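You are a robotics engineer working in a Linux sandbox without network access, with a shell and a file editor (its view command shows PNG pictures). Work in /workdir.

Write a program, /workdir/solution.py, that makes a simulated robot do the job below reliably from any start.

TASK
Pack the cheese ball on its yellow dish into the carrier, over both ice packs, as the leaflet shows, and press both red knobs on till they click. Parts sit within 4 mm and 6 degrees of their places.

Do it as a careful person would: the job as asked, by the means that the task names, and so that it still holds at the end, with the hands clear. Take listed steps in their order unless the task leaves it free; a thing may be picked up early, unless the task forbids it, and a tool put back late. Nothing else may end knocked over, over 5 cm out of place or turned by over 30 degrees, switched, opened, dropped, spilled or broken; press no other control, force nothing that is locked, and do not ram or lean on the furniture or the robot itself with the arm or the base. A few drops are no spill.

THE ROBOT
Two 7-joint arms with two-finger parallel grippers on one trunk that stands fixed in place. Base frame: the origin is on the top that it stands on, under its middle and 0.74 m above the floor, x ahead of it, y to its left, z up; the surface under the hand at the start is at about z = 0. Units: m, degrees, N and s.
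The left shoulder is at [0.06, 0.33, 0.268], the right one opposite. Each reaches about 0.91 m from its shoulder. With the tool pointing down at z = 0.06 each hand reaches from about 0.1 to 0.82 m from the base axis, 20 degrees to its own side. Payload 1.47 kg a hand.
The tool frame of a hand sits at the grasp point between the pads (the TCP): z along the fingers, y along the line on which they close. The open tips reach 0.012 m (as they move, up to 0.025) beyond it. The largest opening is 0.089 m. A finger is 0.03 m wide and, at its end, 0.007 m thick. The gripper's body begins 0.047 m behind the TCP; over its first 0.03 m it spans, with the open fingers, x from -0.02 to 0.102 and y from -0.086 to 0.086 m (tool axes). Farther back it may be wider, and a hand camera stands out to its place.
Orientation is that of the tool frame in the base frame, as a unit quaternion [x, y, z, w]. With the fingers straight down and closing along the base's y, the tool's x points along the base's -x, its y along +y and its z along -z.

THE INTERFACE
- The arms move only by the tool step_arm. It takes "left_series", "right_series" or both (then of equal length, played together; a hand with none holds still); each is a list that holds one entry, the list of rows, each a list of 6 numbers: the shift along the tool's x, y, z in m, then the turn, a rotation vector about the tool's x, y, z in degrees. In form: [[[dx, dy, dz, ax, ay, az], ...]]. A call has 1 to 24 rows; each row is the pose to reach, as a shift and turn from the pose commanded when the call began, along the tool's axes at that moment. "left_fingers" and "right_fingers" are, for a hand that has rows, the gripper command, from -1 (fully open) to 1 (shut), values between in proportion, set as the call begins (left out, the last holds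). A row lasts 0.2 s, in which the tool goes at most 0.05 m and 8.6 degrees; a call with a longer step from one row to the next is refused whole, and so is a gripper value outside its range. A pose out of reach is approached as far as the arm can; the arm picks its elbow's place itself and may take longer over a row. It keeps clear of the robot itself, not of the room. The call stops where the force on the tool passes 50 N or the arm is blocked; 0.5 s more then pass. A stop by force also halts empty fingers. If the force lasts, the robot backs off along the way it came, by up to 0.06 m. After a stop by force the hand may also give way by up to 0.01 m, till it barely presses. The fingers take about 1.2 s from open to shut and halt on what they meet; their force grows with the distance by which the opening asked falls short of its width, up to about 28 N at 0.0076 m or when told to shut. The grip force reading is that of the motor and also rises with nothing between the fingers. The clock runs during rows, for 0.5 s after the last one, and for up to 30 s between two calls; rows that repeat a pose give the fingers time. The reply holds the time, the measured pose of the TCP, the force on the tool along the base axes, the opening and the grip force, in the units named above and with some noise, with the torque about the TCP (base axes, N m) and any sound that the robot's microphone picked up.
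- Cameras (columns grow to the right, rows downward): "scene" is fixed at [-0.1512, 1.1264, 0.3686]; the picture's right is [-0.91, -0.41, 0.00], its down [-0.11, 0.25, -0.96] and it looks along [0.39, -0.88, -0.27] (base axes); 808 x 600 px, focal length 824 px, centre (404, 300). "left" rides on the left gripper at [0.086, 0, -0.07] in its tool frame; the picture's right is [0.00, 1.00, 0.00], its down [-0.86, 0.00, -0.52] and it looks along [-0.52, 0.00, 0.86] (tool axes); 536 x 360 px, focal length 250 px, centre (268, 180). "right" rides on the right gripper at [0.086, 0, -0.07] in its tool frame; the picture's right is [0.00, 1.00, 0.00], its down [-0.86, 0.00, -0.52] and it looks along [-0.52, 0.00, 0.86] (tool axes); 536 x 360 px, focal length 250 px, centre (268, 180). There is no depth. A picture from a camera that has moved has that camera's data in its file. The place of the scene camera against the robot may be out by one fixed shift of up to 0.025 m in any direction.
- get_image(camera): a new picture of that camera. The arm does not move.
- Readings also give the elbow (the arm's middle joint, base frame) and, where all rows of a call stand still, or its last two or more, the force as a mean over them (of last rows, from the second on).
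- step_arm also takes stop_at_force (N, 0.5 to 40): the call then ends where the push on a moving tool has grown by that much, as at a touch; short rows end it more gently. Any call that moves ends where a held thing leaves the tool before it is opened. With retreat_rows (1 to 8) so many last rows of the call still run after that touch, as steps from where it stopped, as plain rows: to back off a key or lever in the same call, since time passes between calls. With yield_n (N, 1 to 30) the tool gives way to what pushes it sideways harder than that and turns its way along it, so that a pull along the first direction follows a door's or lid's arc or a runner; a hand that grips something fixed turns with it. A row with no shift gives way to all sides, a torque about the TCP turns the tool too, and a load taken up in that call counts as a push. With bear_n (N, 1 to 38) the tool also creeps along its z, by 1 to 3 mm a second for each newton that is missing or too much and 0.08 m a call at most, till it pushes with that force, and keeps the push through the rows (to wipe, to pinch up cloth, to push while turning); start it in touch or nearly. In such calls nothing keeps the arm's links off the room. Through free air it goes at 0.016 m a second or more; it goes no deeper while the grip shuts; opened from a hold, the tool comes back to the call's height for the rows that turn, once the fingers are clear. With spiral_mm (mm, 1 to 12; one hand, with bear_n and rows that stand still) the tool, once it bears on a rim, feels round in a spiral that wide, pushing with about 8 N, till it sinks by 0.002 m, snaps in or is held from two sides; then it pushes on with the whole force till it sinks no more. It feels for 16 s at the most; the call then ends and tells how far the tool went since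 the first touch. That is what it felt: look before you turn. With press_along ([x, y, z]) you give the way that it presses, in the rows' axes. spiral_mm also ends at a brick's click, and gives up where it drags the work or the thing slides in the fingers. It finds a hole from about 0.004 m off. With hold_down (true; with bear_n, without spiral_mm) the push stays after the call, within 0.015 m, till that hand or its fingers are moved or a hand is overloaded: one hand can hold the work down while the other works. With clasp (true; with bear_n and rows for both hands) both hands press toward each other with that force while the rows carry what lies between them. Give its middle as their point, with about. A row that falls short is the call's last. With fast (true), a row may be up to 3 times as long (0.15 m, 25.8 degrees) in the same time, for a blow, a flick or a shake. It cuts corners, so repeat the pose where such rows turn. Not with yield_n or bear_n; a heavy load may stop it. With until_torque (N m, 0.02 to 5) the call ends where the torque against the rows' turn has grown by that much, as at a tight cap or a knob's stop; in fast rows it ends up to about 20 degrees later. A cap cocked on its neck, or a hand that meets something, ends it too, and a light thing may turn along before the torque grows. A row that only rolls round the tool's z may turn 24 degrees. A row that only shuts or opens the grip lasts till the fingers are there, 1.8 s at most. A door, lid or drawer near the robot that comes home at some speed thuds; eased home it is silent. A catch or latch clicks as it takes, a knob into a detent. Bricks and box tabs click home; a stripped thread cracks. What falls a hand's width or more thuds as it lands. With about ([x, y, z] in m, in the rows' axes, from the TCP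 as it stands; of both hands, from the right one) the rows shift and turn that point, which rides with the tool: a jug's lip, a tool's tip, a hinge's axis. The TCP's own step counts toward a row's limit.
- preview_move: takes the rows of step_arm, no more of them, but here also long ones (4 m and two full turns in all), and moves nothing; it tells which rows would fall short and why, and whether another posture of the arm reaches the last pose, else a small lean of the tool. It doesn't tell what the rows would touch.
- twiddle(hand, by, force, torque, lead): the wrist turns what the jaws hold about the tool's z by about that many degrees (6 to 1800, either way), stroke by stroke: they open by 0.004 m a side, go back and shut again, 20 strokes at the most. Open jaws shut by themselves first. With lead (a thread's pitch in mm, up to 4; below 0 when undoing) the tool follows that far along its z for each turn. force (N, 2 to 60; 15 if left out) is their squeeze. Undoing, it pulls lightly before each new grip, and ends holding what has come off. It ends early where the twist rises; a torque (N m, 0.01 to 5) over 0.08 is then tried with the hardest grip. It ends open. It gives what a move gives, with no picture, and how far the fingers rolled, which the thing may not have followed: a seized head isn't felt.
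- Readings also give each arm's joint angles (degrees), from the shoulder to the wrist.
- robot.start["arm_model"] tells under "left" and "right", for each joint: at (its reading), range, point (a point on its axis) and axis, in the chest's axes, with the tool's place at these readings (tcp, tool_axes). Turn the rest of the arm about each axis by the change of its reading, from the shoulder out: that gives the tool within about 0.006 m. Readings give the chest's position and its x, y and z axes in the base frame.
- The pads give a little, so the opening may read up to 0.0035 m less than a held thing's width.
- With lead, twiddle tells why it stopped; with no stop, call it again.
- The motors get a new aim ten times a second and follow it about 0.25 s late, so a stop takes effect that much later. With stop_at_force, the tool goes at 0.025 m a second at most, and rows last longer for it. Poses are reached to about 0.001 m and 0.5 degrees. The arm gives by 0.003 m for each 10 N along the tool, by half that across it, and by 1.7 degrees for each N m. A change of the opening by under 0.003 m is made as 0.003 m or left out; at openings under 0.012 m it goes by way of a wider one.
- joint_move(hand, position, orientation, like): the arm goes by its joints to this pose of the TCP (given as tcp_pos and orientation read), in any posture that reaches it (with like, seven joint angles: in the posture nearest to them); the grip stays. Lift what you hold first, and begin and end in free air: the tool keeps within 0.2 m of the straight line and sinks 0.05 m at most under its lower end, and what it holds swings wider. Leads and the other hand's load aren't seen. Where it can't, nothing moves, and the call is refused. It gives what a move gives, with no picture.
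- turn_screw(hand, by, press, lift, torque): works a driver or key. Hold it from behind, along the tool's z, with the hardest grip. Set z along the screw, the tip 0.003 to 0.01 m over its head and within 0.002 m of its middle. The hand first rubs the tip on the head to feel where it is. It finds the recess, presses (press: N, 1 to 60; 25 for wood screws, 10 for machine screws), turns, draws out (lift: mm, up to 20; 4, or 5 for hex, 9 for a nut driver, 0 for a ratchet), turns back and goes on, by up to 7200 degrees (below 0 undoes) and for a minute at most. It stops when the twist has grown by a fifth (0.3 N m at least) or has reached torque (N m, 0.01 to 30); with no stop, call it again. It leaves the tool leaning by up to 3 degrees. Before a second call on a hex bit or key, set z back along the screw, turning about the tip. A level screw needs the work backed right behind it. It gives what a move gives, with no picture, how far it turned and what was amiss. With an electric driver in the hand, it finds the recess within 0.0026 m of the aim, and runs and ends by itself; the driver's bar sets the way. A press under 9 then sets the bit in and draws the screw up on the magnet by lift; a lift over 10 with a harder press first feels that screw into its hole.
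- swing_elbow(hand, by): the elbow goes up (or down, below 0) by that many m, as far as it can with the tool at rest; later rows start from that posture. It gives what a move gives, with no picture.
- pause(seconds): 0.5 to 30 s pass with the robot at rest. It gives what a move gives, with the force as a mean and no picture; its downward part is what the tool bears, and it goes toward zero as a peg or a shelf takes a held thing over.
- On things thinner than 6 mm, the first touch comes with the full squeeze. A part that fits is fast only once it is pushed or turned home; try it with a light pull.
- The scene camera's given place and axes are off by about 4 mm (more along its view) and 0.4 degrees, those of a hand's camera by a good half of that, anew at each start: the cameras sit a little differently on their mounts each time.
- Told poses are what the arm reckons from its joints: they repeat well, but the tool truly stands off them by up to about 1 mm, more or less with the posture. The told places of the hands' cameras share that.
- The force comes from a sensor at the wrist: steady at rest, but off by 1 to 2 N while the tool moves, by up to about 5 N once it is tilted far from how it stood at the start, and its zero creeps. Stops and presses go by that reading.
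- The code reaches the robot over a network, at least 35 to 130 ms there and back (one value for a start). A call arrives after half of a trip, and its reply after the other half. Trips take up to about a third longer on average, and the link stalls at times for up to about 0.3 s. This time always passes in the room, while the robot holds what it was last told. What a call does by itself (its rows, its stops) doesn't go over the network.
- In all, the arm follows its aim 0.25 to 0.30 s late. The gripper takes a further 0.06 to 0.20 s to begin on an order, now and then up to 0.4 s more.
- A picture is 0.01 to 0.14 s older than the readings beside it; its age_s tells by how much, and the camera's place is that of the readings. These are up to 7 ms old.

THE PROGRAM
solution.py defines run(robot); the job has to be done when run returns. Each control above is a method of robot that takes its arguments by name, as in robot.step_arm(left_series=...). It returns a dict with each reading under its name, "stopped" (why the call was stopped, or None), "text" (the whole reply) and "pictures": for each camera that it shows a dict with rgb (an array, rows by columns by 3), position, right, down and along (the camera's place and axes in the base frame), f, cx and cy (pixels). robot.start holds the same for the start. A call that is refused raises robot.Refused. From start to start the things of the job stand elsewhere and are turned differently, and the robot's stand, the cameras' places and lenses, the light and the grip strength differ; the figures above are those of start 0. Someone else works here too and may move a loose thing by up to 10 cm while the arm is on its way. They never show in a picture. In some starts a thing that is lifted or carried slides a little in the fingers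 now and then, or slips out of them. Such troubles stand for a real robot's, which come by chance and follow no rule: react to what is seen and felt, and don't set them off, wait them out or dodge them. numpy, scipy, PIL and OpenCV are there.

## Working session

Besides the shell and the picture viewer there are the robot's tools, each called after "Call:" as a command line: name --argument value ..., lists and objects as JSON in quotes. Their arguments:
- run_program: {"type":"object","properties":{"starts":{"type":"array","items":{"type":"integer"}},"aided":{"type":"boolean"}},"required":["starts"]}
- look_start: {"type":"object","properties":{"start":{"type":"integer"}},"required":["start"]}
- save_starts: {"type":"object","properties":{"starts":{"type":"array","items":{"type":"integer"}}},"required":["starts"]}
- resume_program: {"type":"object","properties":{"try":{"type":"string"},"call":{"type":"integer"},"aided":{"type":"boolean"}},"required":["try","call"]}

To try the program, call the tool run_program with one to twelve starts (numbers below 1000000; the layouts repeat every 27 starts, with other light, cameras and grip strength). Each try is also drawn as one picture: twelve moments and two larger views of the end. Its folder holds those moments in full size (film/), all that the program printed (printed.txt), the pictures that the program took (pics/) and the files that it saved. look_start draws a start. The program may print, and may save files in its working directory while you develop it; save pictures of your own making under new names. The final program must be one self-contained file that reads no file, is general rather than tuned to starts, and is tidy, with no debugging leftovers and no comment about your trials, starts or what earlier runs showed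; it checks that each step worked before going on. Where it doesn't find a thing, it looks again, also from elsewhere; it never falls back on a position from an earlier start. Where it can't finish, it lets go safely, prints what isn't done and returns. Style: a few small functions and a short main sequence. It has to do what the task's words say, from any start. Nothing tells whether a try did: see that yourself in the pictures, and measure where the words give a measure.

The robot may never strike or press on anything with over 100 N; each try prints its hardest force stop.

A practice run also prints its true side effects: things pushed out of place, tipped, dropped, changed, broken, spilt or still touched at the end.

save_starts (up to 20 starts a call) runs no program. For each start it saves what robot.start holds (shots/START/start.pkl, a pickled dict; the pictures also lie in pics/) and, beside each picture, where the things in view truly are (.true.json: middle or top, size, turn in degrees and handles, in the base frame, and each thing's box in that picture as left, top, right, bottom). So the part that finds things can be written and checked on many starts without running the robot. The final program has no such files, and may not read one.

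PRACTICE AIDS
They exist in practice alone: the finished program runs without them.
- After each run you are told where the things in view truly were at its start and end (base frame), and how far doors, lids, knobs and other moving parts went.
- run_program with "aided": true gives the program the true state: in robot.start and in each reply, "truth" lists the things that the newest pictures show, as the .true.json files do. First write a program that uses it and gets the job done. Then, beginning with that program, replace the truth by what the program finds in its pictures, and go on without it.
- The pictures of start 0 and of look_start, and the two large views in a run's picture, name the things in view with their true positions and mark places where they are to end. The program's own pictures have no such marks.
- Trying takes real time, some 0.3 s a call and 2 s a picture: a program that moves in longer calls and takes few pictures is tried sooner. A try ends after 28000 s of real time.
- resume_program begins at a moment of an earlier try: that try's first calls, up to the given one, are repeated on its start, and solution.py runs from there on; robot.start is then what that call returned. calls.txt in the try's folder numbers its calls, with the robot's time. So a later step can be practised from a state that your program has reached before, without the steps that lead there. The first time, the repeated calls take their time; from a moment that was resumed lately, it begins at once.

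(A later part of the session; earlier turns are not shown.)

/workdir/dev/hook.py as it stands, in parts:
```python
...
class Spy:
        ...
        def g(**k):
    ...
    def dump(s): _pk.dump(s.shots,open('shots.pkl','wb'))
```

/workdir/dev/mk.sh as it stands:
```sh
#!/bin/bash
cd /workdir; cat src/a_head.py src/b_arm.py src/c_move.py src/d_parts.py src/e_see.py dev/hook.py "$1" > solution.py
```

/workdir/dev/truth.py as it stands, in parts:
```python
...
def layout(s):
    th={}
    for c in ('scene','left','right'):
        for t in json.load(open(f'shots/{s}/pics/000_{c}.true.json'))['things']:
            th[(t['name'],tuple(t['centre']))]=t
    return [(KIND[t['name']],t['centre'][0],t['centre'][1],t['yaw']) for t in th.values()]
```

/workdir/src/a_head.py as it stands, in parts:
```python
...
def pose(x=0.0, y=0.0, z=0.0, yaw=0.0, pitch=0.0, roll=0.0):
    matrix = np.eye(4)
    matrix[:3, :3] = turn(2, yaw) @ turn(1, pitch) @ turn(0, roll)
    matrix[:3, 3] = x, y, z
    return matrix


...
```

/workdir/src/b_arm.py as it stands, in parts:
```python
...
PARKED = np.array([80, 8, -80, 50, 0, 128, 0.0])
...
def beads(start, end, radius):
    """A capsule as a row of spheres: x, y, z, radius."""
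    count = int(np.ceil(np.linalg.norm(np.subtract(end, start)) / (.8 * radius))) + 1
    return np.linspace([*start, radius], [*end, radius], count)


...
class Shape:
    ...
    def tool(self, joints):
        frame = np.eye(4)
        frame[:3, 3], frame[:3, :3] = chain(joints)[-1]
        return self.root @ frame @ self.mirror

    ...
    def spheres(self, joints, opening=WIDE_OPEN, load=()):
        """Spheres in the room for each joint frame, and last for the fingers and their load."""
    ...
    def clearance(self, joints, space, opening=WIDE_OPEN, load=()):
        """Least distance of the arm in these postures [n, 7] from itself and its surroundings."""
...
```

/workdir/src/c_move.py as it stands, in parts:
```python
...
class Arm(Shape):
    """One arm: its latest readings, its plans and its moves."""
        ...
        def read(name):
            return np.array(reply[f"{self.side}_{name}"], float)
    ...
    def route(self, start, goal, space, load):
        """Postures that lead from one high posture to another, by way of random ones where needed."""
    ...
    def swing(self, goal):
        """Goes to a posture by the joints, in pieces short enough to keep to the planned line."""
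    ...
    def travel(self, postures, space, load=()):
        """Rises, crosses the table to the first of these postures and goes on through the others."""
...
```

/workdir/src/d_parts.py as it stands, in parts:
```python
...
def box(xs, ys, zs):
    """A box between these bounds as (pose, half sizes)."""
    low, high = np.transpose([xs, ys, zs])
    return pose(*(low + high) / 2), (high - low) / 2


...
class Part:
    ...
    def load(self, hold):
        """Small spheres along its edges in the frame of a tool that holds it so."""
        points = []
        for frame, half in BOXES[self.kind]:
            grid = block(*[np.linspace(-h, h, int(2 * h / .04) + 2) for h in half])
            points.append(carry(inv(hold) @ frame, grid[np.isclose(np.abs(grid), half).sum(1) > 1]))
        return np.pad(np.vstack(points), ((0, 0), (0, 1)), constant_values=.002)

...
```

View /workdir/dev/m.png

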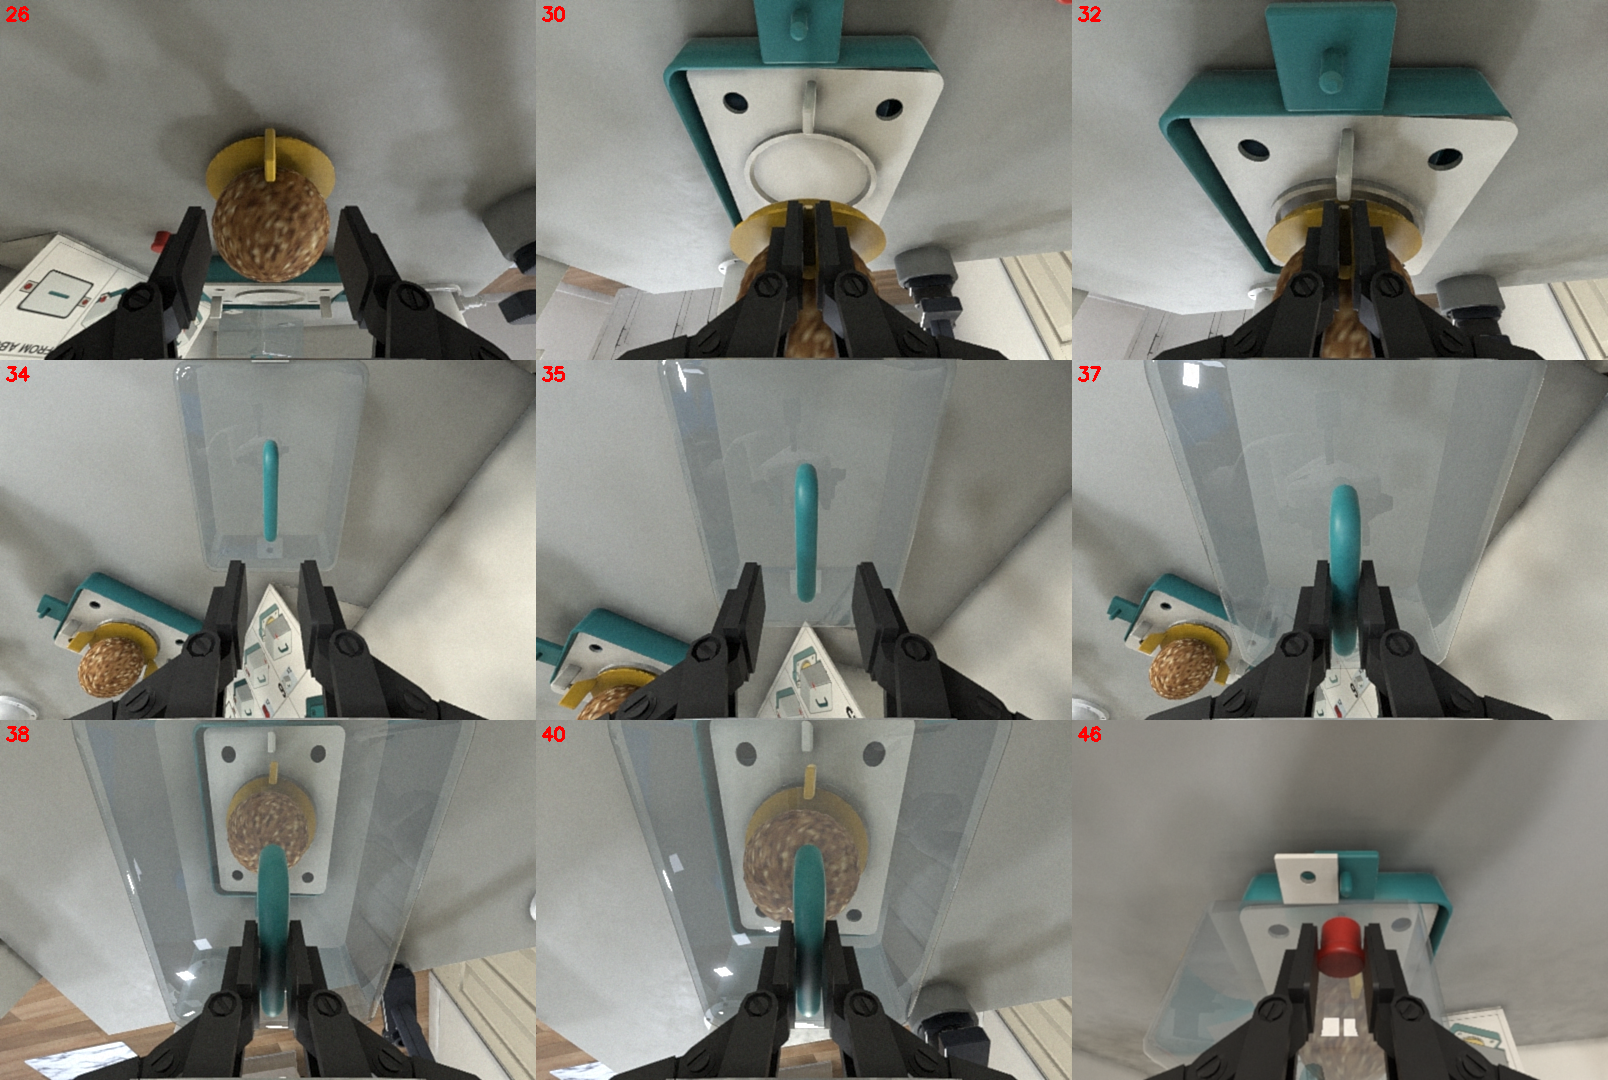

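```bash
cd /workdir && cat > dev/e3.py <<'E'
POLE=np.vstack([beads((0,0,0),(0,0,.06),.045),beads((-.07,0,.09),(.04,0,.09),.025),beads((0,0,.1),(-.14,0,.65),.022)])
TABLE=box((-9,9),(-9,9),(-1,0))
def run(robot):
    robot=Spy(robot)
    A=[Arm(robot,k) for k in('left','right')]
    def space(a):
        o=A[a is A[0]]
        return dict(solid=[],work=[TABLE],robot=np.vstack([POLE]+o.spheres(o.joints)))
    for a in A: a.travel([PARKED],space(a))
    for a in A:
        robot.get_image(camera=a.side)
        a.swing(PARKED-[0,0,0,0,0,22,0]); robot.get_image(camera=a.side); a.swing(PARKED)
    robot.dump()
E
cat > dev/t3.py <<'E'
import sys,time; sys.path.insert(0,'dev'); from truth import *
exec(''.join(open(f'src/{f}.py').read() for f in('a_head','b_arm','c_move','d_parts')))
np.set_printoptions(precision=3,suppress=True,linewidth=200)
POLE=np.vstack([beads((0,0,0),(0,0,.06),.045),beads((-.07,0,.09),(.04,0,.09),.025),beads((0,0,.1),(-.14,0,.65),.022)])
class R: pass
for s in range(27):
    R.start=pickle.load(open(f'shots/{s}/start.pkl','rb'))
    A=[Arm(R,k) for k in('left','right')]
    lay=layout(s); lf=[l for l in lay if l[0]=='leaflet'][0]; y0=round((lf[2]+.004)*10)/10-.004
    room=[box((.74,9),(-9,9),(-1,9)),box((-9,9),(-9,y0-.585),(-1,9)),box((.11,9),(y0+.575,9),(-1,.17)),box((.2,9),(y0+.7,9),(0,.47)),(pose(lf[1],lf[2],.133,lf[3]+90,36),np.array([.003,.21,.165]))]
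    out=[]
    for a in A:
        o=A[a is A[0]]; sp=dict(solid=[],work=[box((-9,9),(-9,9),(-1,0))],robot=np.vstack([POLE]+o.spheres(o.joints)))
        path=a.route(a.joints,PARKED,sp,())+[PARKED-[0,0,0,0,0,22,0]]
        c=min(a.clearance(np.linspace(p,q,40),dict(sp,solid=room)).min() for p,q in zip(path,path[1:]))
        out+=[a.at[:3,3],len(path),round(c,3)]; a.joints=PARKED
    print(s,round(y0,3),*out)
print(A[1].tool(PARKED-[0,0,0,0,0,22,0]))
E
python dev/t3.py; dev/mk.sh dev/e3.py
```

```text
0 0.096 [0.418 0.485 0.259] 3 0.073 [ 0.388 -0.05   0.321] 3 0.051
1 0.096 [0.426 0.348 0.286] 3 0.073 [ 0.387 -0.061  0.293] 3 0.047
2 -0.204 [ 0.462 -0.024  0.269] 3 0.073 [ 0.066 -0.624  0.338] 3 0.045
3 -0.204 [ 0.389 -0.042  0.313] 3 0.073 [ 0.066 -0.624  0.27 ] 3 0.042
4 0.096 [0.35  0.175 0.337] 3 0.073 [ 0.43  -0.172  0.295] 3 0.001
5 -0.004 [0.463 0.002 0.259] 3 0.073 [ 0.465 -0.439  0.279] 3 0.063
6 -0.204 [ 0.491 -0.047  0.225] 3 0.073 [ 0.067 -0.624  0.321] 3 0.045
7 -0.104 [ 0.388 -0.052  0.297] 3 0.073 [ 0.399 -0.484  0.354] 3 0.073
8 -0.104 [ 0.387 -0.064  0.331] 3 0.073 [ 0.332 -0.446  0.354] 3 0.073
9 0.096 [0.401 0.231 0.272] 3 0.073 [ 0.385 -0.068  0.308] 3 0.042
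10 -0.204 [ 0.462 -0.028  0.331] 3 0.073 [ 0.066 -0.624  0.265] 3 0.041
11 -0.204 [ 0.462 -0.014  0.305] 3 0.073 [ 0.066 -0.624  0.276] 3 0.043
12 -0.004 [0.464 0.471 0.269] 3 0.073 [0.463 0.004 0.301] 3 0.073
13 -0.104 [ 0.454 -0.088  0.28 ] 3 0.073 [ 0.152 -0.609  0.354] 3 -0.015
14 -0.104 [ 0.389 -0.036  0.336] 3 0.073 [ 0.406 -0.506  0.28 ] 3 0.073
15 -0.104 [ 0.391 -0.028  0.321] 3 0.073 [ 0.378 -0.537  0.247] 3 0.065
16 0.096 [0.374 0.119 0.305] 3 0.073 [ 0.412 -0.211  0.315] 3 0.002
17 -0.004 [0.345 0.186 0.353] 3 0.073 [ 0.375 -0.112  0.336] 3 0.073
18 -0.104 [ 0.386 -0.067  0.341] 3 0.073 [ 0.386 -0.491  0.324] 3 0.073
19 -0.104 [ 0.506 -0.016  0.255] 3 0.073 [ 0.405 -0.348  0.293] 3 0.073
20 -0.004 [0.371 0.125 0.3  ] 3 0.073 [ 0.405 -0.223  0.332] 3 0.012
21 -0.204 [ 0.462 -0.023  0.275] 3 0.073 [ 0.066 -0.624  0.349] 3 0.046
22 0.096 [0.344 0.185 0.349] 3 0.073 [ 0.448 -0.115  0.245] 3 0.051
23 0.096 [0.433 0.317 0.273] 3 0.073 [ 0.389 -0.049  0.283] 3 0.052
24 0.096 [0.433 0.163 0.289] 3 0.073 [ 0.437 -0.152  0.244] 3 -0.019
25 -0.104 [ 0.386 -0.068  0.314] 3 0.073 [ 0.153 -0.609  0.347] 3 -0.017
26 -0.204 [ 0.454 -0.088  0.263] 3 0.073 [ 0.384 -0.466  0.326] 3 0.073
[[ 0.923  0.002  0.385  0.504]
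 [ 0.054 -0.991 -0.126 -0.279]
 [ 0.381  0.137 -0.914  0.632]
 [ 0.     0.     0.     1.   ]]
```

```bash
cd /workdir && python - <<'E'
s=open('dev/t3.py').read()
s=s.replace("        path=a.route(","""        B=np.vstack([g.reshape(-1,4) for q in A for g in q.spheres(np.array([q.joints,PARKED]))]); lo=(B[:,:3]-B[:,3:]).min(0)-.04; hi=(B[:,:3]+B[:,3:]).max(0)+.04
        sp['solid']=[box((hi[0],9),(-9,9),(-1,9)),box((-9,9),(-9,lo[1]),(-1,9)),box((-9,9),(hi[1],9),(-1,9))]; t=time.time()
        path=a.route(""").replace("round(c,3)]","round(c,3),round(time.time()-t,1),hi[:2],lo[1].round(3)]").replace("a.at[:3,3],","")
open('dev/t3.py','w').write(s)
E
python dev/t3.py | head -27
```

```text
0 0.096 4 0.071 0.2 [0.563 0.612] -0.472 4 0.057 0.1 [0.563 0.455] -0.472
1 0.096 4 0.073 0.1 [0.563 0.67 ] -0.477 4 0.036 0.1 [0.563 0.455] -0.477
2 -0.204 4 0.073 0.1 [0.563 0.455] -0.75 4 0.066 0.1 [0.563 0.455] -0.75
3 -0.204 4 0.073 0.1 [0.563 0.455] -0.751 4 0.063 0.1 [0.563 0.455] -0.751
4 0.096 4 0.073 0.1 [0.563 0.597] -0.528 4 0.0 0.1 [0.563 0.455] -0.528
5 -0.004 4 0.073 0.1 [0.563 0.455] -0.566 4 0.063 0.1 [0.563 0.455] -0.566
6 -0.204 4 0.073 0.1 [0.572 0.455] -0.75 4 0.073 0.1 [0.563 0.455] -0.75
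7 -0.104 4 0.073 0.1 [0.563 0.455] -0.61 4 0.073 0.1 [0.563 0.455] -0.61
8 -0.104 4 0.073 0.1 [0.563 0.455] -0.573 4 0.073 0.1 [0.563 0.455] -0.573
9 0.096 4 0.073 0.1 [0.563 0.643] -0.483 4 0.046 0.1 [0.563 0.455] -0.483
10 -0.204 4 0.073 0.1 [0.563 0.455] -0.75 4 0.062 0.1 [0.563 0.455] -0.75
11 -0.204 4 0.073 0.1 [0.563 0.455] -0.75 4 0.064 0.1 [0.563 0.455] -0.75
12 -0.004 4 0.071 0.1 [0.563 0.598] -0.455 4 0.073 0.1 [0.563 0.455] -0.455
13 -0.104 4 0.073 0.1 [0.563 0.455] -0.736 3 -0.015 0.0 [0.563 0.455] -0.736
14 -0.104 4 0.073 0.1 [0.563 0.455] -0.632 4 0.073 0.1 [0.563 0.455] -0.632
15 -0.104 4 0.073 0.1 [0.563 0.455] -0.664 4 0.065 0.1 [0.563 0.455] -0.664
16 0.096 4 0.073 0.1 [0.563 0.542] -0.524 4 -0.004 0.1 [0.563 0.455] -0.524
17 -0.004 3 0.073 0.0 [0.563 0.591] -0.521 4 0.073 0.1 [0.563 0.455] -0.521
18 -0.104 4 0.073 0.1 [0.563 0.455] -0.618 4 0.073 0.1 [0.563 0.455] -0.618
19 -0.104 4 0.073 0.1 [0.588 0.455] -0.475 4 0.071 0.1 [0.563 0.455] -0.475
20 -0.004 4 0.073 0.1 [0.563 0.546] -0.617 4 0.012 0.1 [0.563 0.455] -0.617
21 -0.204 4 0.073 0.1 [0.563 0.455] -0.75 4 0.066 0.1 [0.563 0.455] -0.75
22 0.096 3 0.073 0.0 [0.563 0.598] -0.475 4 0.054 0.1 [0.563 0.455] -0.475
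23 0.096 4 0.073 0.1 [0.563 0.582] -0.47 4 0.059 0.1 [0.563 0.455] -0.47
24 0.096 4 0.073 0.1 [0.563 0.51 ] -0.548 4 -0.019 0.1 [0.563 0.455] -0.548
25 -0.104 4 0.073 0.1 [0.563 0.455] -0.736 3 -0.017 0.0 [0.563 0.455] -0.736
26 -0.204 4 0.073 0.1 [0.563 0.455] -0.593 4 0.073 0.1 [0.563 0.455] -0.593
```

Call:
run_program --starts '[0,1,2,3,4,5,6,7,8]' --aided true

```text
start 0: the program ran to its end; ended at 15 s after 13 calls; force stops 0; side effects: none; picture: runs/007_start0/film.png
truly, at the start (base frame, m): carrier base middle [0.339, 0.118, 0.031], turned 162.0 degrees; ice pack middle [0.206, 0.345, 0.011], turned -179.0 degrees; ice pack middle [0.132, 0.533, 0.011], turned 29.0 degrees; carrier shelf middle [0.495, -0.294, 0.018], turned 129.0 degrees; cheese ball dish middle [0.263, -0.138, 0.047], turned -107.0 degrees; carrier dome middle [0.48, 0.496, 0.068], turned -70.0 degrees; locking knob middle [0.43, -0.063, 0.011], turned -111.0 degrees; leaflet middle [0.646, 0.099, 0.133], turned -90.0 degrees
truly, at the end (base frame, m): carrier base middle [0.339, 0.118, 0.031], turned 162.0 degrees; ice pack middle [0.206, 0.345, 0.011], turned -179.0 degrees; ice pack middle [0.132, 0.533, 0.011], turned 29.0 degrees; carrier shelf middle [0.495, -0.294, 0.018], turned 129.0 degrees; cheese ball dish middle [0.263, -0.138, 0.047], turned -107.0 degrees; carrier dome middle [0.48, 0.496, 0.068], turned -70.0 degrees; locking knob middle [0.43, -0.063, 0.011], turned -111.0 degrees; locking knob middle [0.19, -0.357, 0.011], turned 46.0 degrees

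start 1: the program ran to its end; ended at 15 s after 12 calls; force stops 0; side effects: none; picture: runs/007_start1/film.png
truly, at the start (base frame, m): carrier base middle [0.402, 0.068, 0.031], turned -98.0 degrees; ice pack middle [0.204, 0.16, 0.011], turned -36.0 degrees; ice pack middle [0.203, 0.453, 0.011], turned 155.0 degrees; carrier shelf middle [0.502, -0.28, 0.018], turned -33.0 degrees; cheese ball dish middle [0.127, -0.176, 0.047], turned -175.0 degrees; carrier dome middle [0.392, 0.472, 0.068], turned -93.0 degrees; locking knob middle [0.251, -0.044, 0.011], turned 121.0 degrees; locking knob middle [0.325, -0.173, 0.011], turned -174.0 degrees; leaflet middle [0.63, 0.126, 0.133], turned -87.0 degrees
truly, at the end (base frame, m): carrier base middle [0.402, 0.068, 0.031], turned -98.0 degrees; ice pack middle [0.204, 0.16, 0.011], turned -36.0 degrees; ice pack middle [0.203, 0.453, 0.011], turned 155.0 degrees; carrier shelf middle [0.502, -0.28, 0.018], turned -33.0 degrees; cheese ball dish middle [0.127, -0.176, 0.047], turned -175.0 degrees; carrier dome middle [0.392, 0.472, 0.068], turned -93.0 degrees; locking knob middle [0.251, -0.044, 0.011], turned 121.0 degrees; locking knob middle [0.325, -0.173, 0.011], turned -174.0 degrees

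start 2: the program ran to its end; ended at 16 s after 14 calls; force stops 0; side effects: none; picture: runs/007_start2/film.png
truly, at the start (base frame, m): carrier base middle [0.287, -0.138, 0.031], turned -171.0 degrees; ice pack middle [0.2, 0.087, 0.011], turned -97.0 degrees; ice pack middle [0.057, 0.151, 0.011], turned 124.0 degrees; carrier shelf middle [0.397, -0.437, 0.018], turned -86.0 degrees; cheese ball dish middle [0.237, -0.444, 0.047], turned -91.0 degrees; carrier dome middle [0.357, 0.14, 0.068], turned 87.0 degrees; locking knob middle [0.191, -0.584, 0.011], turned 14.0 degrees; locking knob middle [0.118, -0.425, 0.011], turned -20.0 degrees; leaflet middle [0.586, -0.154, 0.133], turned -90.0 degrees
truly, at the end (base frame, m): carrier base middle [0.287, -0.138, 0.031], turned -171.0 degrees; ice pack middle [0.2, 0.087, 0.011], turned -97.0 degrees; ice pack middle [0.057, 0.151, 0.011], turned 124.0 degrees; carrier shelf middle [0.397, -0.437, 0.018], turned -86.0 degrees; cheese ball dish middle [0.237, -0.444, 0.047], turned -91.0 degrees; carrier dome middle [0.357, 0.14, 0.068], turned 87.0 degrees; locking knob middle [0.191, -0.584, 0.011], turned 14.0 degrees; locking knob middle [0.118, -0.425, 0.011], turned -20.0 degrees

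start 3: the program ran to its end; ended at 17 s after 14 calls; force stops 0; side effects: none; picture: runs/007_start3/film.png
truly, at the start (base frame, m): carrier base middle [0.404, -0.198, 0.031], turned -99.0 degrees; ice pack middle [0.222, -0.284, 0.011], turned -64.0 degrees; ice pack middle [0.101, 0.141, 0.011], turned 124.0 degrees; carrier shelf middle [0.529, -0.617, 0.018], turned 64.0 degrees; cheese ball dish middle [0.282, -0.46, 0.047], turned -93.0 degrees; carrier dome middle [0.408, 0.193, 0.068], turned -69.0 degrees; locking knob middle [0.118, -0.515, 0.011], turned -171.0 degrees; locking knob middle [0.233, -0.667, 0.011], turned -90.0 degrees; leaflet middle [0.638, -0.212, 0.133], turned -91.0 degrees
truly, at the end (base frame, m): carrier base middle [0.404, -0.198, 0.031], turned -99.0 degrees; ice pack middle [0.222, -0.284, 0.011], turned -64.0 degrees; ice pack middle [0.101, 0.141, 0.011], turned 124.0 degrees; carrier shelf middle [0.529, -0.617, 0.018], turned 64.0 degrees; cheese ball dish middle [0.282, -0.46, 0.047], turned -93.0 degrees; carrier dome middle [0.408, 0.193, 0.068], turned -69.0 degrees; locking knob middle [0.118, -0.515, 0.011], turned -171.0 degrees; locking knob middle [0.233, -0.667, 0.011], turned -90.0 degrees

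start 4: the program ran to its end; ended at 14 s after 12 calls; force stops 0; side effects: none; picture: runs/007_start4/film.png
truly, at the start (base frame, m): carrier base middle [0.255, 0.059, 0.031], turned 32.0 degrees; ice pack middle [0.231, 0.302, 0.011], turned 137.0 degrees; ice pack middle [0.223, 0.482, 0.011], turned -7.0 degrees; carrier shelf middle [0.407, -0.233, 0.018], turned 94.0 degrees; cheese ball dish middle [0.184, -0.178, 0.047], turned -11.0 degrees; carrier dome middle [0.489, 0.48, 0.068], turned 84.0 degrees; locking knob middle [0.212, -0.339, 0.011], turned -138.0 degrees; locking knob middle [0.396, -0.446, 0.011], turned -117.0 degrees; leaflet middle [0.636, 0.096, 0.133], turned -90.0 degrees
truly, at the end (base frame, m): carrier base middle [0.255, 0.059, 0.031], turned 32.0 degrees; ice pack middle [0.231, 0.302, 0.011], turned 137.0 degrees; ice pack middle [0.223, 0.482, 0.011], turned -7.0 degrees; carrier shelf middle [0.407, -0.233, 0.018], turned 94.0 degrees; cheese ball dish middle [0.184, -0.178, 0.047], turned -11.0 degrees; carrier dome middle [0.489, 0.48, 0.068], turned 84.0 degrees; locking knob middle [0.212, -0.339, 0.011], turned -138.0 degrees; locking knob middle [0.396, -0.446, 0.011], turned -117.0 degrees

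start 5: the program ran to its end; ended at 16 s after 14 calls; force stops 0; side effects: none; picture: runs/007_start5/film.png
truly, at the start (base frame, m): carrier base middle [0.401, 0.009, 0.031], turned -87.0 degrees; ice pack middle [0.23, -0.077, 0.011], turned -86.0 degrees; ice pack middle [0.106, 0.191, 0.011], turned -129.0 degrees; carrier shelf middle [0.414, -0.275, 0.018], turned -84.0 degrees; cheese ball dish middle [0.213, -0.269, 0.047], turned 160.0 degrees; carrier dome middle [0.341, 0.351, 0.068], turned -89.0 degrees; locking knob middle [0.407, -0.494, 0.011], turned 118.0 degrees; leaflet middle [0.636, -0.004, 0.133], turned -90.0 degrees
truly, at the end (base frame, m): carrier base middle [0.401, 0.009, 0.031], turned -87.0 degrees; ice pack middle [0.23, -0.077, 0.011], turned -86.0 degrees; ice pack middle [0.106, 0.191, 0.011], turned -129.0 degrees; carrier shelf middle [0.414, -0.275, 0.018], turned -84.0 degrees; cheese ball dish middle [0.213, -0.269, 0.047], turned 160.0 degrees; carrier dome middle [0.341, 0.351, 0.068], turned -89.0 degrees; locking knob middle [0.407, -0.494, 0.011], turned 118.0 degrees; locking knob middle [0.184, -0.396, 0.011], turned 39.0 degrees

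start 6: the program ran to its end; ended at 16 s after 13 calls; force stops 0; side effects: none; picture: runs/007_start6/film.png
truly, at the start (base frame, m): carrier base middle [0.304, -0.224, 0.031], turned 5.0 degrees; ice pack middle [0.203, 0.034, 0.011], turned 16.0 degrees; ice pack middle [0.166, 0.2, 0.011], turned 27.0 degrees; carrier shelf middle [0.56, -0.573, 0.018], turned 134.0 degrees; cheese ball dish middle [0.189, -0.583, 0.047], turned -87.0 degrees; carrier dome middle [0.491, 0.195, 0.068], turned 137.0 degrees; locking knob middle [0.31, -0.729, 0.011], turned 37.0 degrees; locking knob middle [0.222, -0.367, 0.011], turned -11.0 degrees; leaflet middle [0.636, -0.204, 0.133], turned -90.0 degrees
truly, at the end (base frame, m): carrier base middle [0.304, -0.224, 0.031], turned 5.0 degrees; ice pack middle [0.203, 0.034, 0.011], turned 16.0 degrees; ice pack middle [0.166, 0.2, 0.011], turned 27.0 degrees; carrier shelf middle [0.56, -0.573, 0.018], turned 134.0 degrees; cheese ball dish middle [0.189, -0.583, 0.047], turned -87.0 degrees; carrier dome middle [0.491, 0.195, 0.068], turned 137.0 degrees; locking knob middle [0.31, -0.729, 0.011], turned 37.0 degrees; locking knob middle [0.222, -0.367, 0.011], turned -11.0 degrees; microwave start button middle [0.3, 0.51, 0.219], slid to -0.0 (shut 0.0, open 0.002)
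truly, parts that move: microwave start button slides from 0 (shut) to 2 (open) mm: -0 at the start, -0 to -0 on the way, -0 at the end

start 7: the program ran to its end; ended at 15 s after 13 calls; force stops 0; side effects: none; picture: runs/007_start7/film.png
truly, at the start (base frame, m): carrier base middle [0.369, -0.11, 0.031], turned -88.0 degrees; ice pack middle [0.11, -0.027, 0.011], turned -95.0 degrees; ice pack middle [0.146, 0.174, 0.011], turned 104.0 degrees; carrier shelf middle [0.512, -0.489, 0.018], turned -12.0 degrees; cheese ball dish middle [0.201, -0.22, 0.047], turned 93.0 degrees; carrier dome middle [0.428, 0.283, 0.068], turned -6.0 degrees; locking knob middle [0.314, -0.464, 0.011], turned -21.0 degrees; leaflet middle [0.636, -0.104, 0.133], turned -90.0 degrees
truly, at the end (base frame, m): carrier base middle [0.369, -0.11, 0.031], turned -88.0 degrees; ice pack middle [0.11, -0.027, 0.011], turned -95.0 degrees; ice pack middle [0.146, 0.174, 0.011], turned 104.0 degrees; carrier shelf middle [0.512, -0.489, 0.018], turned -12.0 degrees; cheese ball dish middle [0.201, -0.22, 0.047], turned 93.0 degrees; carrier dome middle [0.428, 0.283, 0.068], turned -6.0 degrees; locking knob middle [0.314, -0.464, 0.011], turned -21.0 degrees; locking knob middle [0.265, -0.607, 0.011], turned 13.0 degrees

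start 8: the program ran to its end; ended at 15 s after 13 calls; force stops 0; side effects: none; picture: runs/007_start8/film.png
truly, at the start (base frame, m): carrier base middle [0.409, -0.052, 0.031], turned -87.0 degrees; ice pack middle [0.159, 0.029, 0.011], turned 163.0 degrees; ice pack middle [0.189, 0.176, 0.011], turned -96.0 degrees; carrier shelf middle [0.419, -0.396, 0.018], turned -91.0 degrees; cheese ball dish middle [0.152, -0.545, 0.047], turned 9.0 degrees; carrier dome middle [0.471, 0.309, 0.068], turned -177.0 degrees; locking knob middle [0.442, -0.566, 0.011], turned 120.0 degrees; locking knob middle [0.256, -0.241, 0.011], turned -53.0 degrees; leaflet middle [0.643, -0.094, 0.133], turned -90.0 degrees
truly, at the end (base frame, m): carrier base middle [0.409, -0.052, 0.031], turned -87.0 degrees; ice pack middle [0.159, 0.029, 0.011], turned 163.0 degrees; ice pack middle [0.189, 0.176, 0.011], turned -96.0 degrees; carrier shelf middle [0.419, -0.396, 0.018], turned -91.0 degrees; cheese ball dish middle [0.152, -0.545, 0.047], turned 9.0 degrees; carrier dome middle [0.471, 0.309, 0.068], turned -177.0 degrees; locking knob middle [0.442, -0.566, 0.011], turned 120.0 degrees; locking knob middle [0.256, -0.241, 0.011], turned -53.0 degrees
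```

Call:
run_program --starts '[9,10,11,12,13,14,15,16,17]' --aided true

```text
start 9: the program ran to its end; ended at 16 s after 13 calls; force stops 0; side effects: none; picture: runs/008_start9/film.png
truly, at the start (base frame, m): carrier base middle [0.4, 0.181, 0.031], turned -87.0 degrees; ice pack middle [0.16, 0.153, 0.011], turned 46.0 degrees; ice pack middle [0.213, 0.379, 0.011], turned -104.0 degrees; carrier shelf middle [0.519, -0.244, 0.018], turned -158.0 degrees; cheese ball dish middle [0.219, -0.086, 0.047], turned -142.0 degrees; carrier dome middle [0.368, 0.513, 0.068], turned 86.0 degrees; locking knob middle [0.298, -0.37, 0.011], turned 163.0 degrees; locking knob middle [0.253, -0.297, 0.011], turned 13.0 degrees; leaflet middle [0.632, 0.11, 0.133], turned -95.0 degrees
truly, at the end (base frame, m): carrier base middle [0.4, 0.181, 0.031], turned -87.0 degrees; ice pack middle [0.16, 0.153, 0.011], turned 46.0 degrees; ice pack middle [0.213, 0.379, 0.011], turned -104.0 degrees; carrier shelf middle [0.519, -0.244, 0.018], turned -158.0 degrees; cheese ball dish middle [0.219, -0.086, 0.047], turned -142.0 degrees; carrier dome middle [0.368, 0.513, 0.068], turned 86.0 degrees; locking knob middle [0.298, -0.37, 0.011], turned 163.0 degrees; locking knob middle [0.253, -0.297, 0.011], turned 13.0 degrees

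start 10: the program ran to its end; ended at 15 s after 13 calls; force stops 0; side effects: none; picture: runs/008_start10/film.png
truly, at the start (base frame, m): carrier base middle [0.418, -0.185, 0.031], turned -86.0 degrees; ice pack middle [0.17, -0.022, 0.011], turned -3.0 degrees; ice pack middle [0.239, 0.114, 0.011], turned -92.0 degrees; carrier shelf middle [0.505, -0.542, 0.018], turned -76.0 degrees; cheese ball dish middle [0.263, -0.453, 0.047], turned -16.0 degrees; carrier dome middle [0.529, 0.206, 0.068], turned -15.0 degrees; locking knob middle [0.13, -0.573, 0.011], turned 86.0 degrees; locking knob middle [0.402, -0.724, 0.011], turned -160.0 degrees; leaflet middle [0.641, -0.175, 0.133], turned -89.0 degrees
truly, at the end (base frame, m): carrier base middle [0.418, -0.185, 0.031], turned -86.0 degrees; ice pack middle [0.17, -0.022, 0.011], turned -3.0 degrees; ice pack middle [0.239, 0.114, 0.011], turned -92.0 degrees; carrier shelf middle [0.505, -0.542, 0.018], turned -76.0 degrees; cheese ball dish middle [0.263, -0.453, 0.047], turned -16.0 degrees; carrier dome middle [0.529, 0.206, 0.068], turned -15.0 degrees; locking knob middle [0.13, -0.573, 0.011], turned 86.0 degrees; locking knob middle [0.402, -0.724, 0.011], turned -160.0 degrees

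start 11: the program ran to its end; ended at 16 s after 14 calls; force stops 0; side effects: none; picture: runs/008_start11/film.png
truly, at the start (base frame, m): carrier base middle [0.355, -0.191, 0.031], turned -171.0 degrees; ice pack middle [0.19, -0.006, 0.011], turned 21.0 degrees; ice pack middle [0.155, 0.181, 0.011], turned 163.0 degrees; carrier shelf middle [0.527, -0.636, 0.018], turned 8.0 degrees; cheese ball dish middle [0.293, -0.425, 0.047], turned 36.0 degrees; carrier dome middle [0.471, 0.199, 0.068], turned 136.0 degrees; locking knob middle [0.356, -0.56, 0.011], turned -154.0 degrees; locking knob middle [0.165, -0.548, 0.011], turned 79.0 degrees; leaflet middle [0.636, -0.204, 0.133], turned -90.0 degrees
truly, at the end (base frame, m): carrier base middle [0.355, -0.191, 0.031], turned -171.0 degrees; ice pack middle [0.19, -0.006, 0.011], turned 21.0 degrees; ice pack middle [0.155, 0.181, 0.011], turned 163.0 degrees; carrier shelf middle [0.527, -0.636, 0.018], turned 8.0 degrees; cheese ball dish middle [0.293, -0.425, 0.047], turned 36.0 degrees; carrier dome middle [0.471, 0.199, 0.068], turned 136.0 degrees; locking knob middle [0.356, -0.56, 0.011], turned -154.0 degrees; locking knob middle [0.165, -0.548, 0.011], turned 79.0 degrees; microwave start button middle [0.3, 0.51, 0.219], slid to -0.0 (shut 0.0, open 0.002)
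truly, parts that move: microwave start button slides from 0 (shut) to 2 (open) mm: -0 at the start, -0 to -0 on the way, -0 at the end

start 12: the program ran to its end; ended at 18 s after 14 calls; force stops 0; side effects: none; picture: runs/008_start12/film.png
truly, at the start (base frame, m): carrier base middle [0.382, 0.049, 0.031], turned -90.0 degrees; ice pack middle [0.193, 0.326, 0.011], turned -138.0 degrees; carrier shelf middle [0.388, -0.273, 0.018], turned -167.0 degrees; cheese ball dish middle [0.189, 0.079, 0.047], turned -165.0 degrees; carrier dome middle [0.526, 0.398, 0.068], turned 155.0 degrees; locking knob middle [0.259, -0.083, 0.011], turned 164.0 degrees; locking knob middle [0.236, -0.358, 0.011], turned 128.0 degrees; leaflet middle [0.628, 0.017, 0.133], turned -91.0 degrees
truly, at the end (base frame, m): carrier base middle [0.382, 0.049, 0.031], turned -90.0 degrees; ice pack middle [0.193, 0.326, 0.011], turned -138.0 degrees; ice pack middle [0.214, 0.512, 0.011], turned -42.0 degrees; carrier shelf middle [0.388, -0.273, 0.018], turned -167.0 degrees; cheese ball dish middle [0.189, 0.079, 0.047], turned -165.0 degrees; carrier dome middle [0.526, 0.398, 0.068], turned 155.0 degrees; locking knob middle [0.259, -0.083, 0.011], turned 164.0 degrees; locking knob middle [0.236, -0.358, 0.011], turned 128.0 degrees

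start 13: the program ran to its end; ended at 15 s after 13 calls; force stops 0; side effects: none; picture: runs/008_start13/film.png
truly, at the start (base frame, m): carrier base middle [0.325, -0.144, 0.031], turned 1.0 degrees; ice pack middle [0.268, 0.117, 0.011], turned -93.0 degrees; ice pack middle [0.144, 0.158, 0.011], turned 47.0 degrees; carrier shelf middle [0.452, -0.513, 0.018], turned 102.0 degrees; cheese ball dish middle [0.205, -0.368, 0.047], turned 92.0 degrees; carrier dome middle [0.424, 0.273, 0.068], turned -80.0 degrees; locking knob middle [0.197, -0.533, 0.011], turned -90.0 degrees; locking knob middle [0.148, -0.485, 0.011], turned -57.0 degrees; leaflet middle [0.623, -0.12, 0.133], turned -92.0 degrees
truly, at the end (base frame, m): carrier base middle [0.325, -0.144, 0.031], turned 1.0 degrees; ice pack middle [0.268, 0.117, 0.011], turned -93.0 degrees; ice pack middle [0.144, 0.158, 0.011], turned 47.0 degrees; carrier shelf middle [0.452, -0.513, 0.018], turned 102.0 degrees; cheese ball dish middle [0.205, -0.368, 0.047], turned 92.0 degrees; carrier dome middle [0.424, 0.273, 0.068], turned -80.0 degrees; locking knob middle [0.197, -0.533, 0.011], turned -90.0 degrees; locking knob middle [0.148, -0.485, 0.011], turned -57.0 degrees

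start 14: the program ran to its end; ended at 17 s after 14 calls; force stops 0; side effects: none; picture: runs/008_start14/film.png
truly, at the start (base frame, m): carrier base middle [0.396, -0.125, 0.031], turned -84.0 degrees; ice pack middle [0.122, -0.066, 0.011], turned -120.0 degrees; ice pack middle [0.253, 0.208, 0.011], turned -2.0 degrees; carrier shelf middle [0.589, -0.48, 0.018], turned -75.0 degrees; cheese ball dish middle [0.198, -0.308, 0.047], turned 72.0 degrees; carrier dome middle [0.437, 0.256, 0.068], turned -90.0 degrees; locking knob middle [0.403, -0.4, 0.011], turned 72.0 degrees; leaflet middle [0.65, -0.109, 0.133], turned -90.0 degrees
truly, at the end (base frame, m): carrier base middle [0.396, -0.125, 0.031], turned -84.0 degrees; ice pack middle [0.122, -0.066, 0.011], turned -120.0 degrees; ice pack middle [0.253, 0.208, 0.011], turned -2.0 degrees; carrier shelf middle [0.589, -0.48, 0.018], turned -75.0 degrees; cheese ball dish middle [0.198, -0.308, 0.047], turned 72.0 degrees; carrier dome middle [0.437, 0.256, 0.068], turned -90.0 degrees; locking knob middle [0.403, -0.4, 0.011], turned 72.0 degrees; locking knob middle [0.131, -0.472, 0.011], turned 54.0 degrees

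start 15: the program ran to its end; ended at 17 s after 15 calls; force stops 0; side effects: none; picture: runs/008_start15/film.png
truly, at the start (base frame, m): carrier base middle [0.376, -0.109, 0.031], turned -92.0 degrees; ice pack middle [0.175, 0.117, 0.011], turned 172.0 degrees; ice pack middle [0.209, 0.279, 0.011], turned -31.0 degrees; carrier shelf middle [0.39, -0.484, 0.018], turned -43.0 degrees; cheese ball dish middle [0.182, -0.18, 0.047], turned 164.0 degrees; carrier dome middle [0.426, 0.263, 0.068], turned -88.0 degrees; locking knob middle [0.347, -0.3, 0.011], turned -36.0 degrees; leaflet middle [0.642, -0.124, 0.133], turned -91.0 degrees
truly, at the end (base frame, m): carrier base middle [0.376, -0.109, 0.031], turned -92.0 degrees; ice pack middle [0.175, 0.117, 0.011], turned 172.0 degrees; ice pack middle [0.209, 0.279, 0.011], turned -31.0 degrees; carrier shelf middle [0.39, -0.484, 0.018], turned -43.0 degrees; cheese ball dish middle [0.182, -0.18, 0.047], turned 164.0 degrees; carrier dome middle [0.426, 0.263, 0.068], turned -88.0 degrees; locking knob middle [0.101, -0.53, 0.011], turned -122.0 degrees; locking knob middle [0.347, -0.3, 0.011], turned -36.0 degrees

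start 16: the program ran to its end; ended at 15 s after 12 calls; force stops 0; side effects: none; picture: runs/008_start16/film.png
truly, at the start (base frame, m): carrier base middle [0.367, 0.048, 0.031], turned -92.0 degrees; ice pack middle [0.225, 0.225, 0.011], turned 84.0 degrees; ice pack middle [0.16, 0.507, 0.011], turned 61.0 degrees; carrier shelf middle [0.508, -0.25, 0.018], turned 20.0 degrees; cheese ball dish middle [0.248, -0.381, 0.047], turned -79.0 degrees; carrier dome middle [0.389, 0.381, 0.068], turned -86.0 degrees; locking knob middle [0.291, -0.267, 0.011], turned 166.0 degrees; locking knob middle [0.282, -0.149, 0.011], turned -79.0 degrees; leaflet middle [0.635, 0.108, 0.133], turned -87.0 degrees
truly, at the end (base frame, m): carrier base middle [0.367, 0.048, 0.031], turned -92.0 degrees; ice pack middle [0.225, 0.225, 0.011], turned 84.0 degrees; ice pack middle [0.16, 0.507, 0.011], turned 61.0 degrees; carrier shelf middle [0.508, -0.25, 0.018], turned 20.0 degrees; cheese ball dish middle [0.248, -0.381, 0.047], turned -79.0 degrees; carrier dome middle [0.389, 0.381, 0.068], turned -86.0 degrees; locking knob middle [0.291, -0.267, 0.011], turned 166.0 degrees; locking knob middle [0.282, -0.149, 0.011], turned -79.0 degrees

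start 17: the program ran to its end; ended at 14 s after 12 calls; force stops 0; side effects: none; picture: runs/008_start17/film.png
truly, at the start (base frame, m): carrier base middle [0.394, 0.016, 0.031], turned -84.0 degrees; ice pack middle [0.226, 0.119, 0.011], turned 96.0 degrees; ice pack middle [0.225, 0.384, 0.011], turned -45.0 degrees; carrier shelf middle [0.255, -0.411, 0.018], turned -114.0 degrees; cheese ball dish middle [0.14, -0.068, 0.047], turned -67.0 degrees; carrier dome middle [0.572, 0.346, 0.068], turned -177.0 degrees; locking knob middle [0.256, -0.212, 0.011], turned 102.0 degrees; locking knob middle [0.352, -0.215, 0.011], turned -60.0 degrees; leaflet middle [0.625, -0.042, 0.133], turned -86.0 degrees
truly, at the end (base frame, m): carrier base middle [0.394, 0.016, 0.031], turned -84.0 degrees; ice pack middle [0.226, 0.119, 0.011], turned 96.0 degrees; ice pack middle [0.225, 0.384, 0.011], turned -45.0 degrees; carrier shelf middle [0.255, -0.411, 0.018], turned -114.0 degrees; cheese ball dish middle [0.14, -0.068, 0.047], turned -67.0 degrees; carrier dome middle [0.572, 0.346, 0.068], turned -177.0 degrees; locking knob middle [0.256, -0.212, 0.011], turned 102.0 degrees; locking knob middle [0.352, -0.215, 0.011], turned -60.0 degrees
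```

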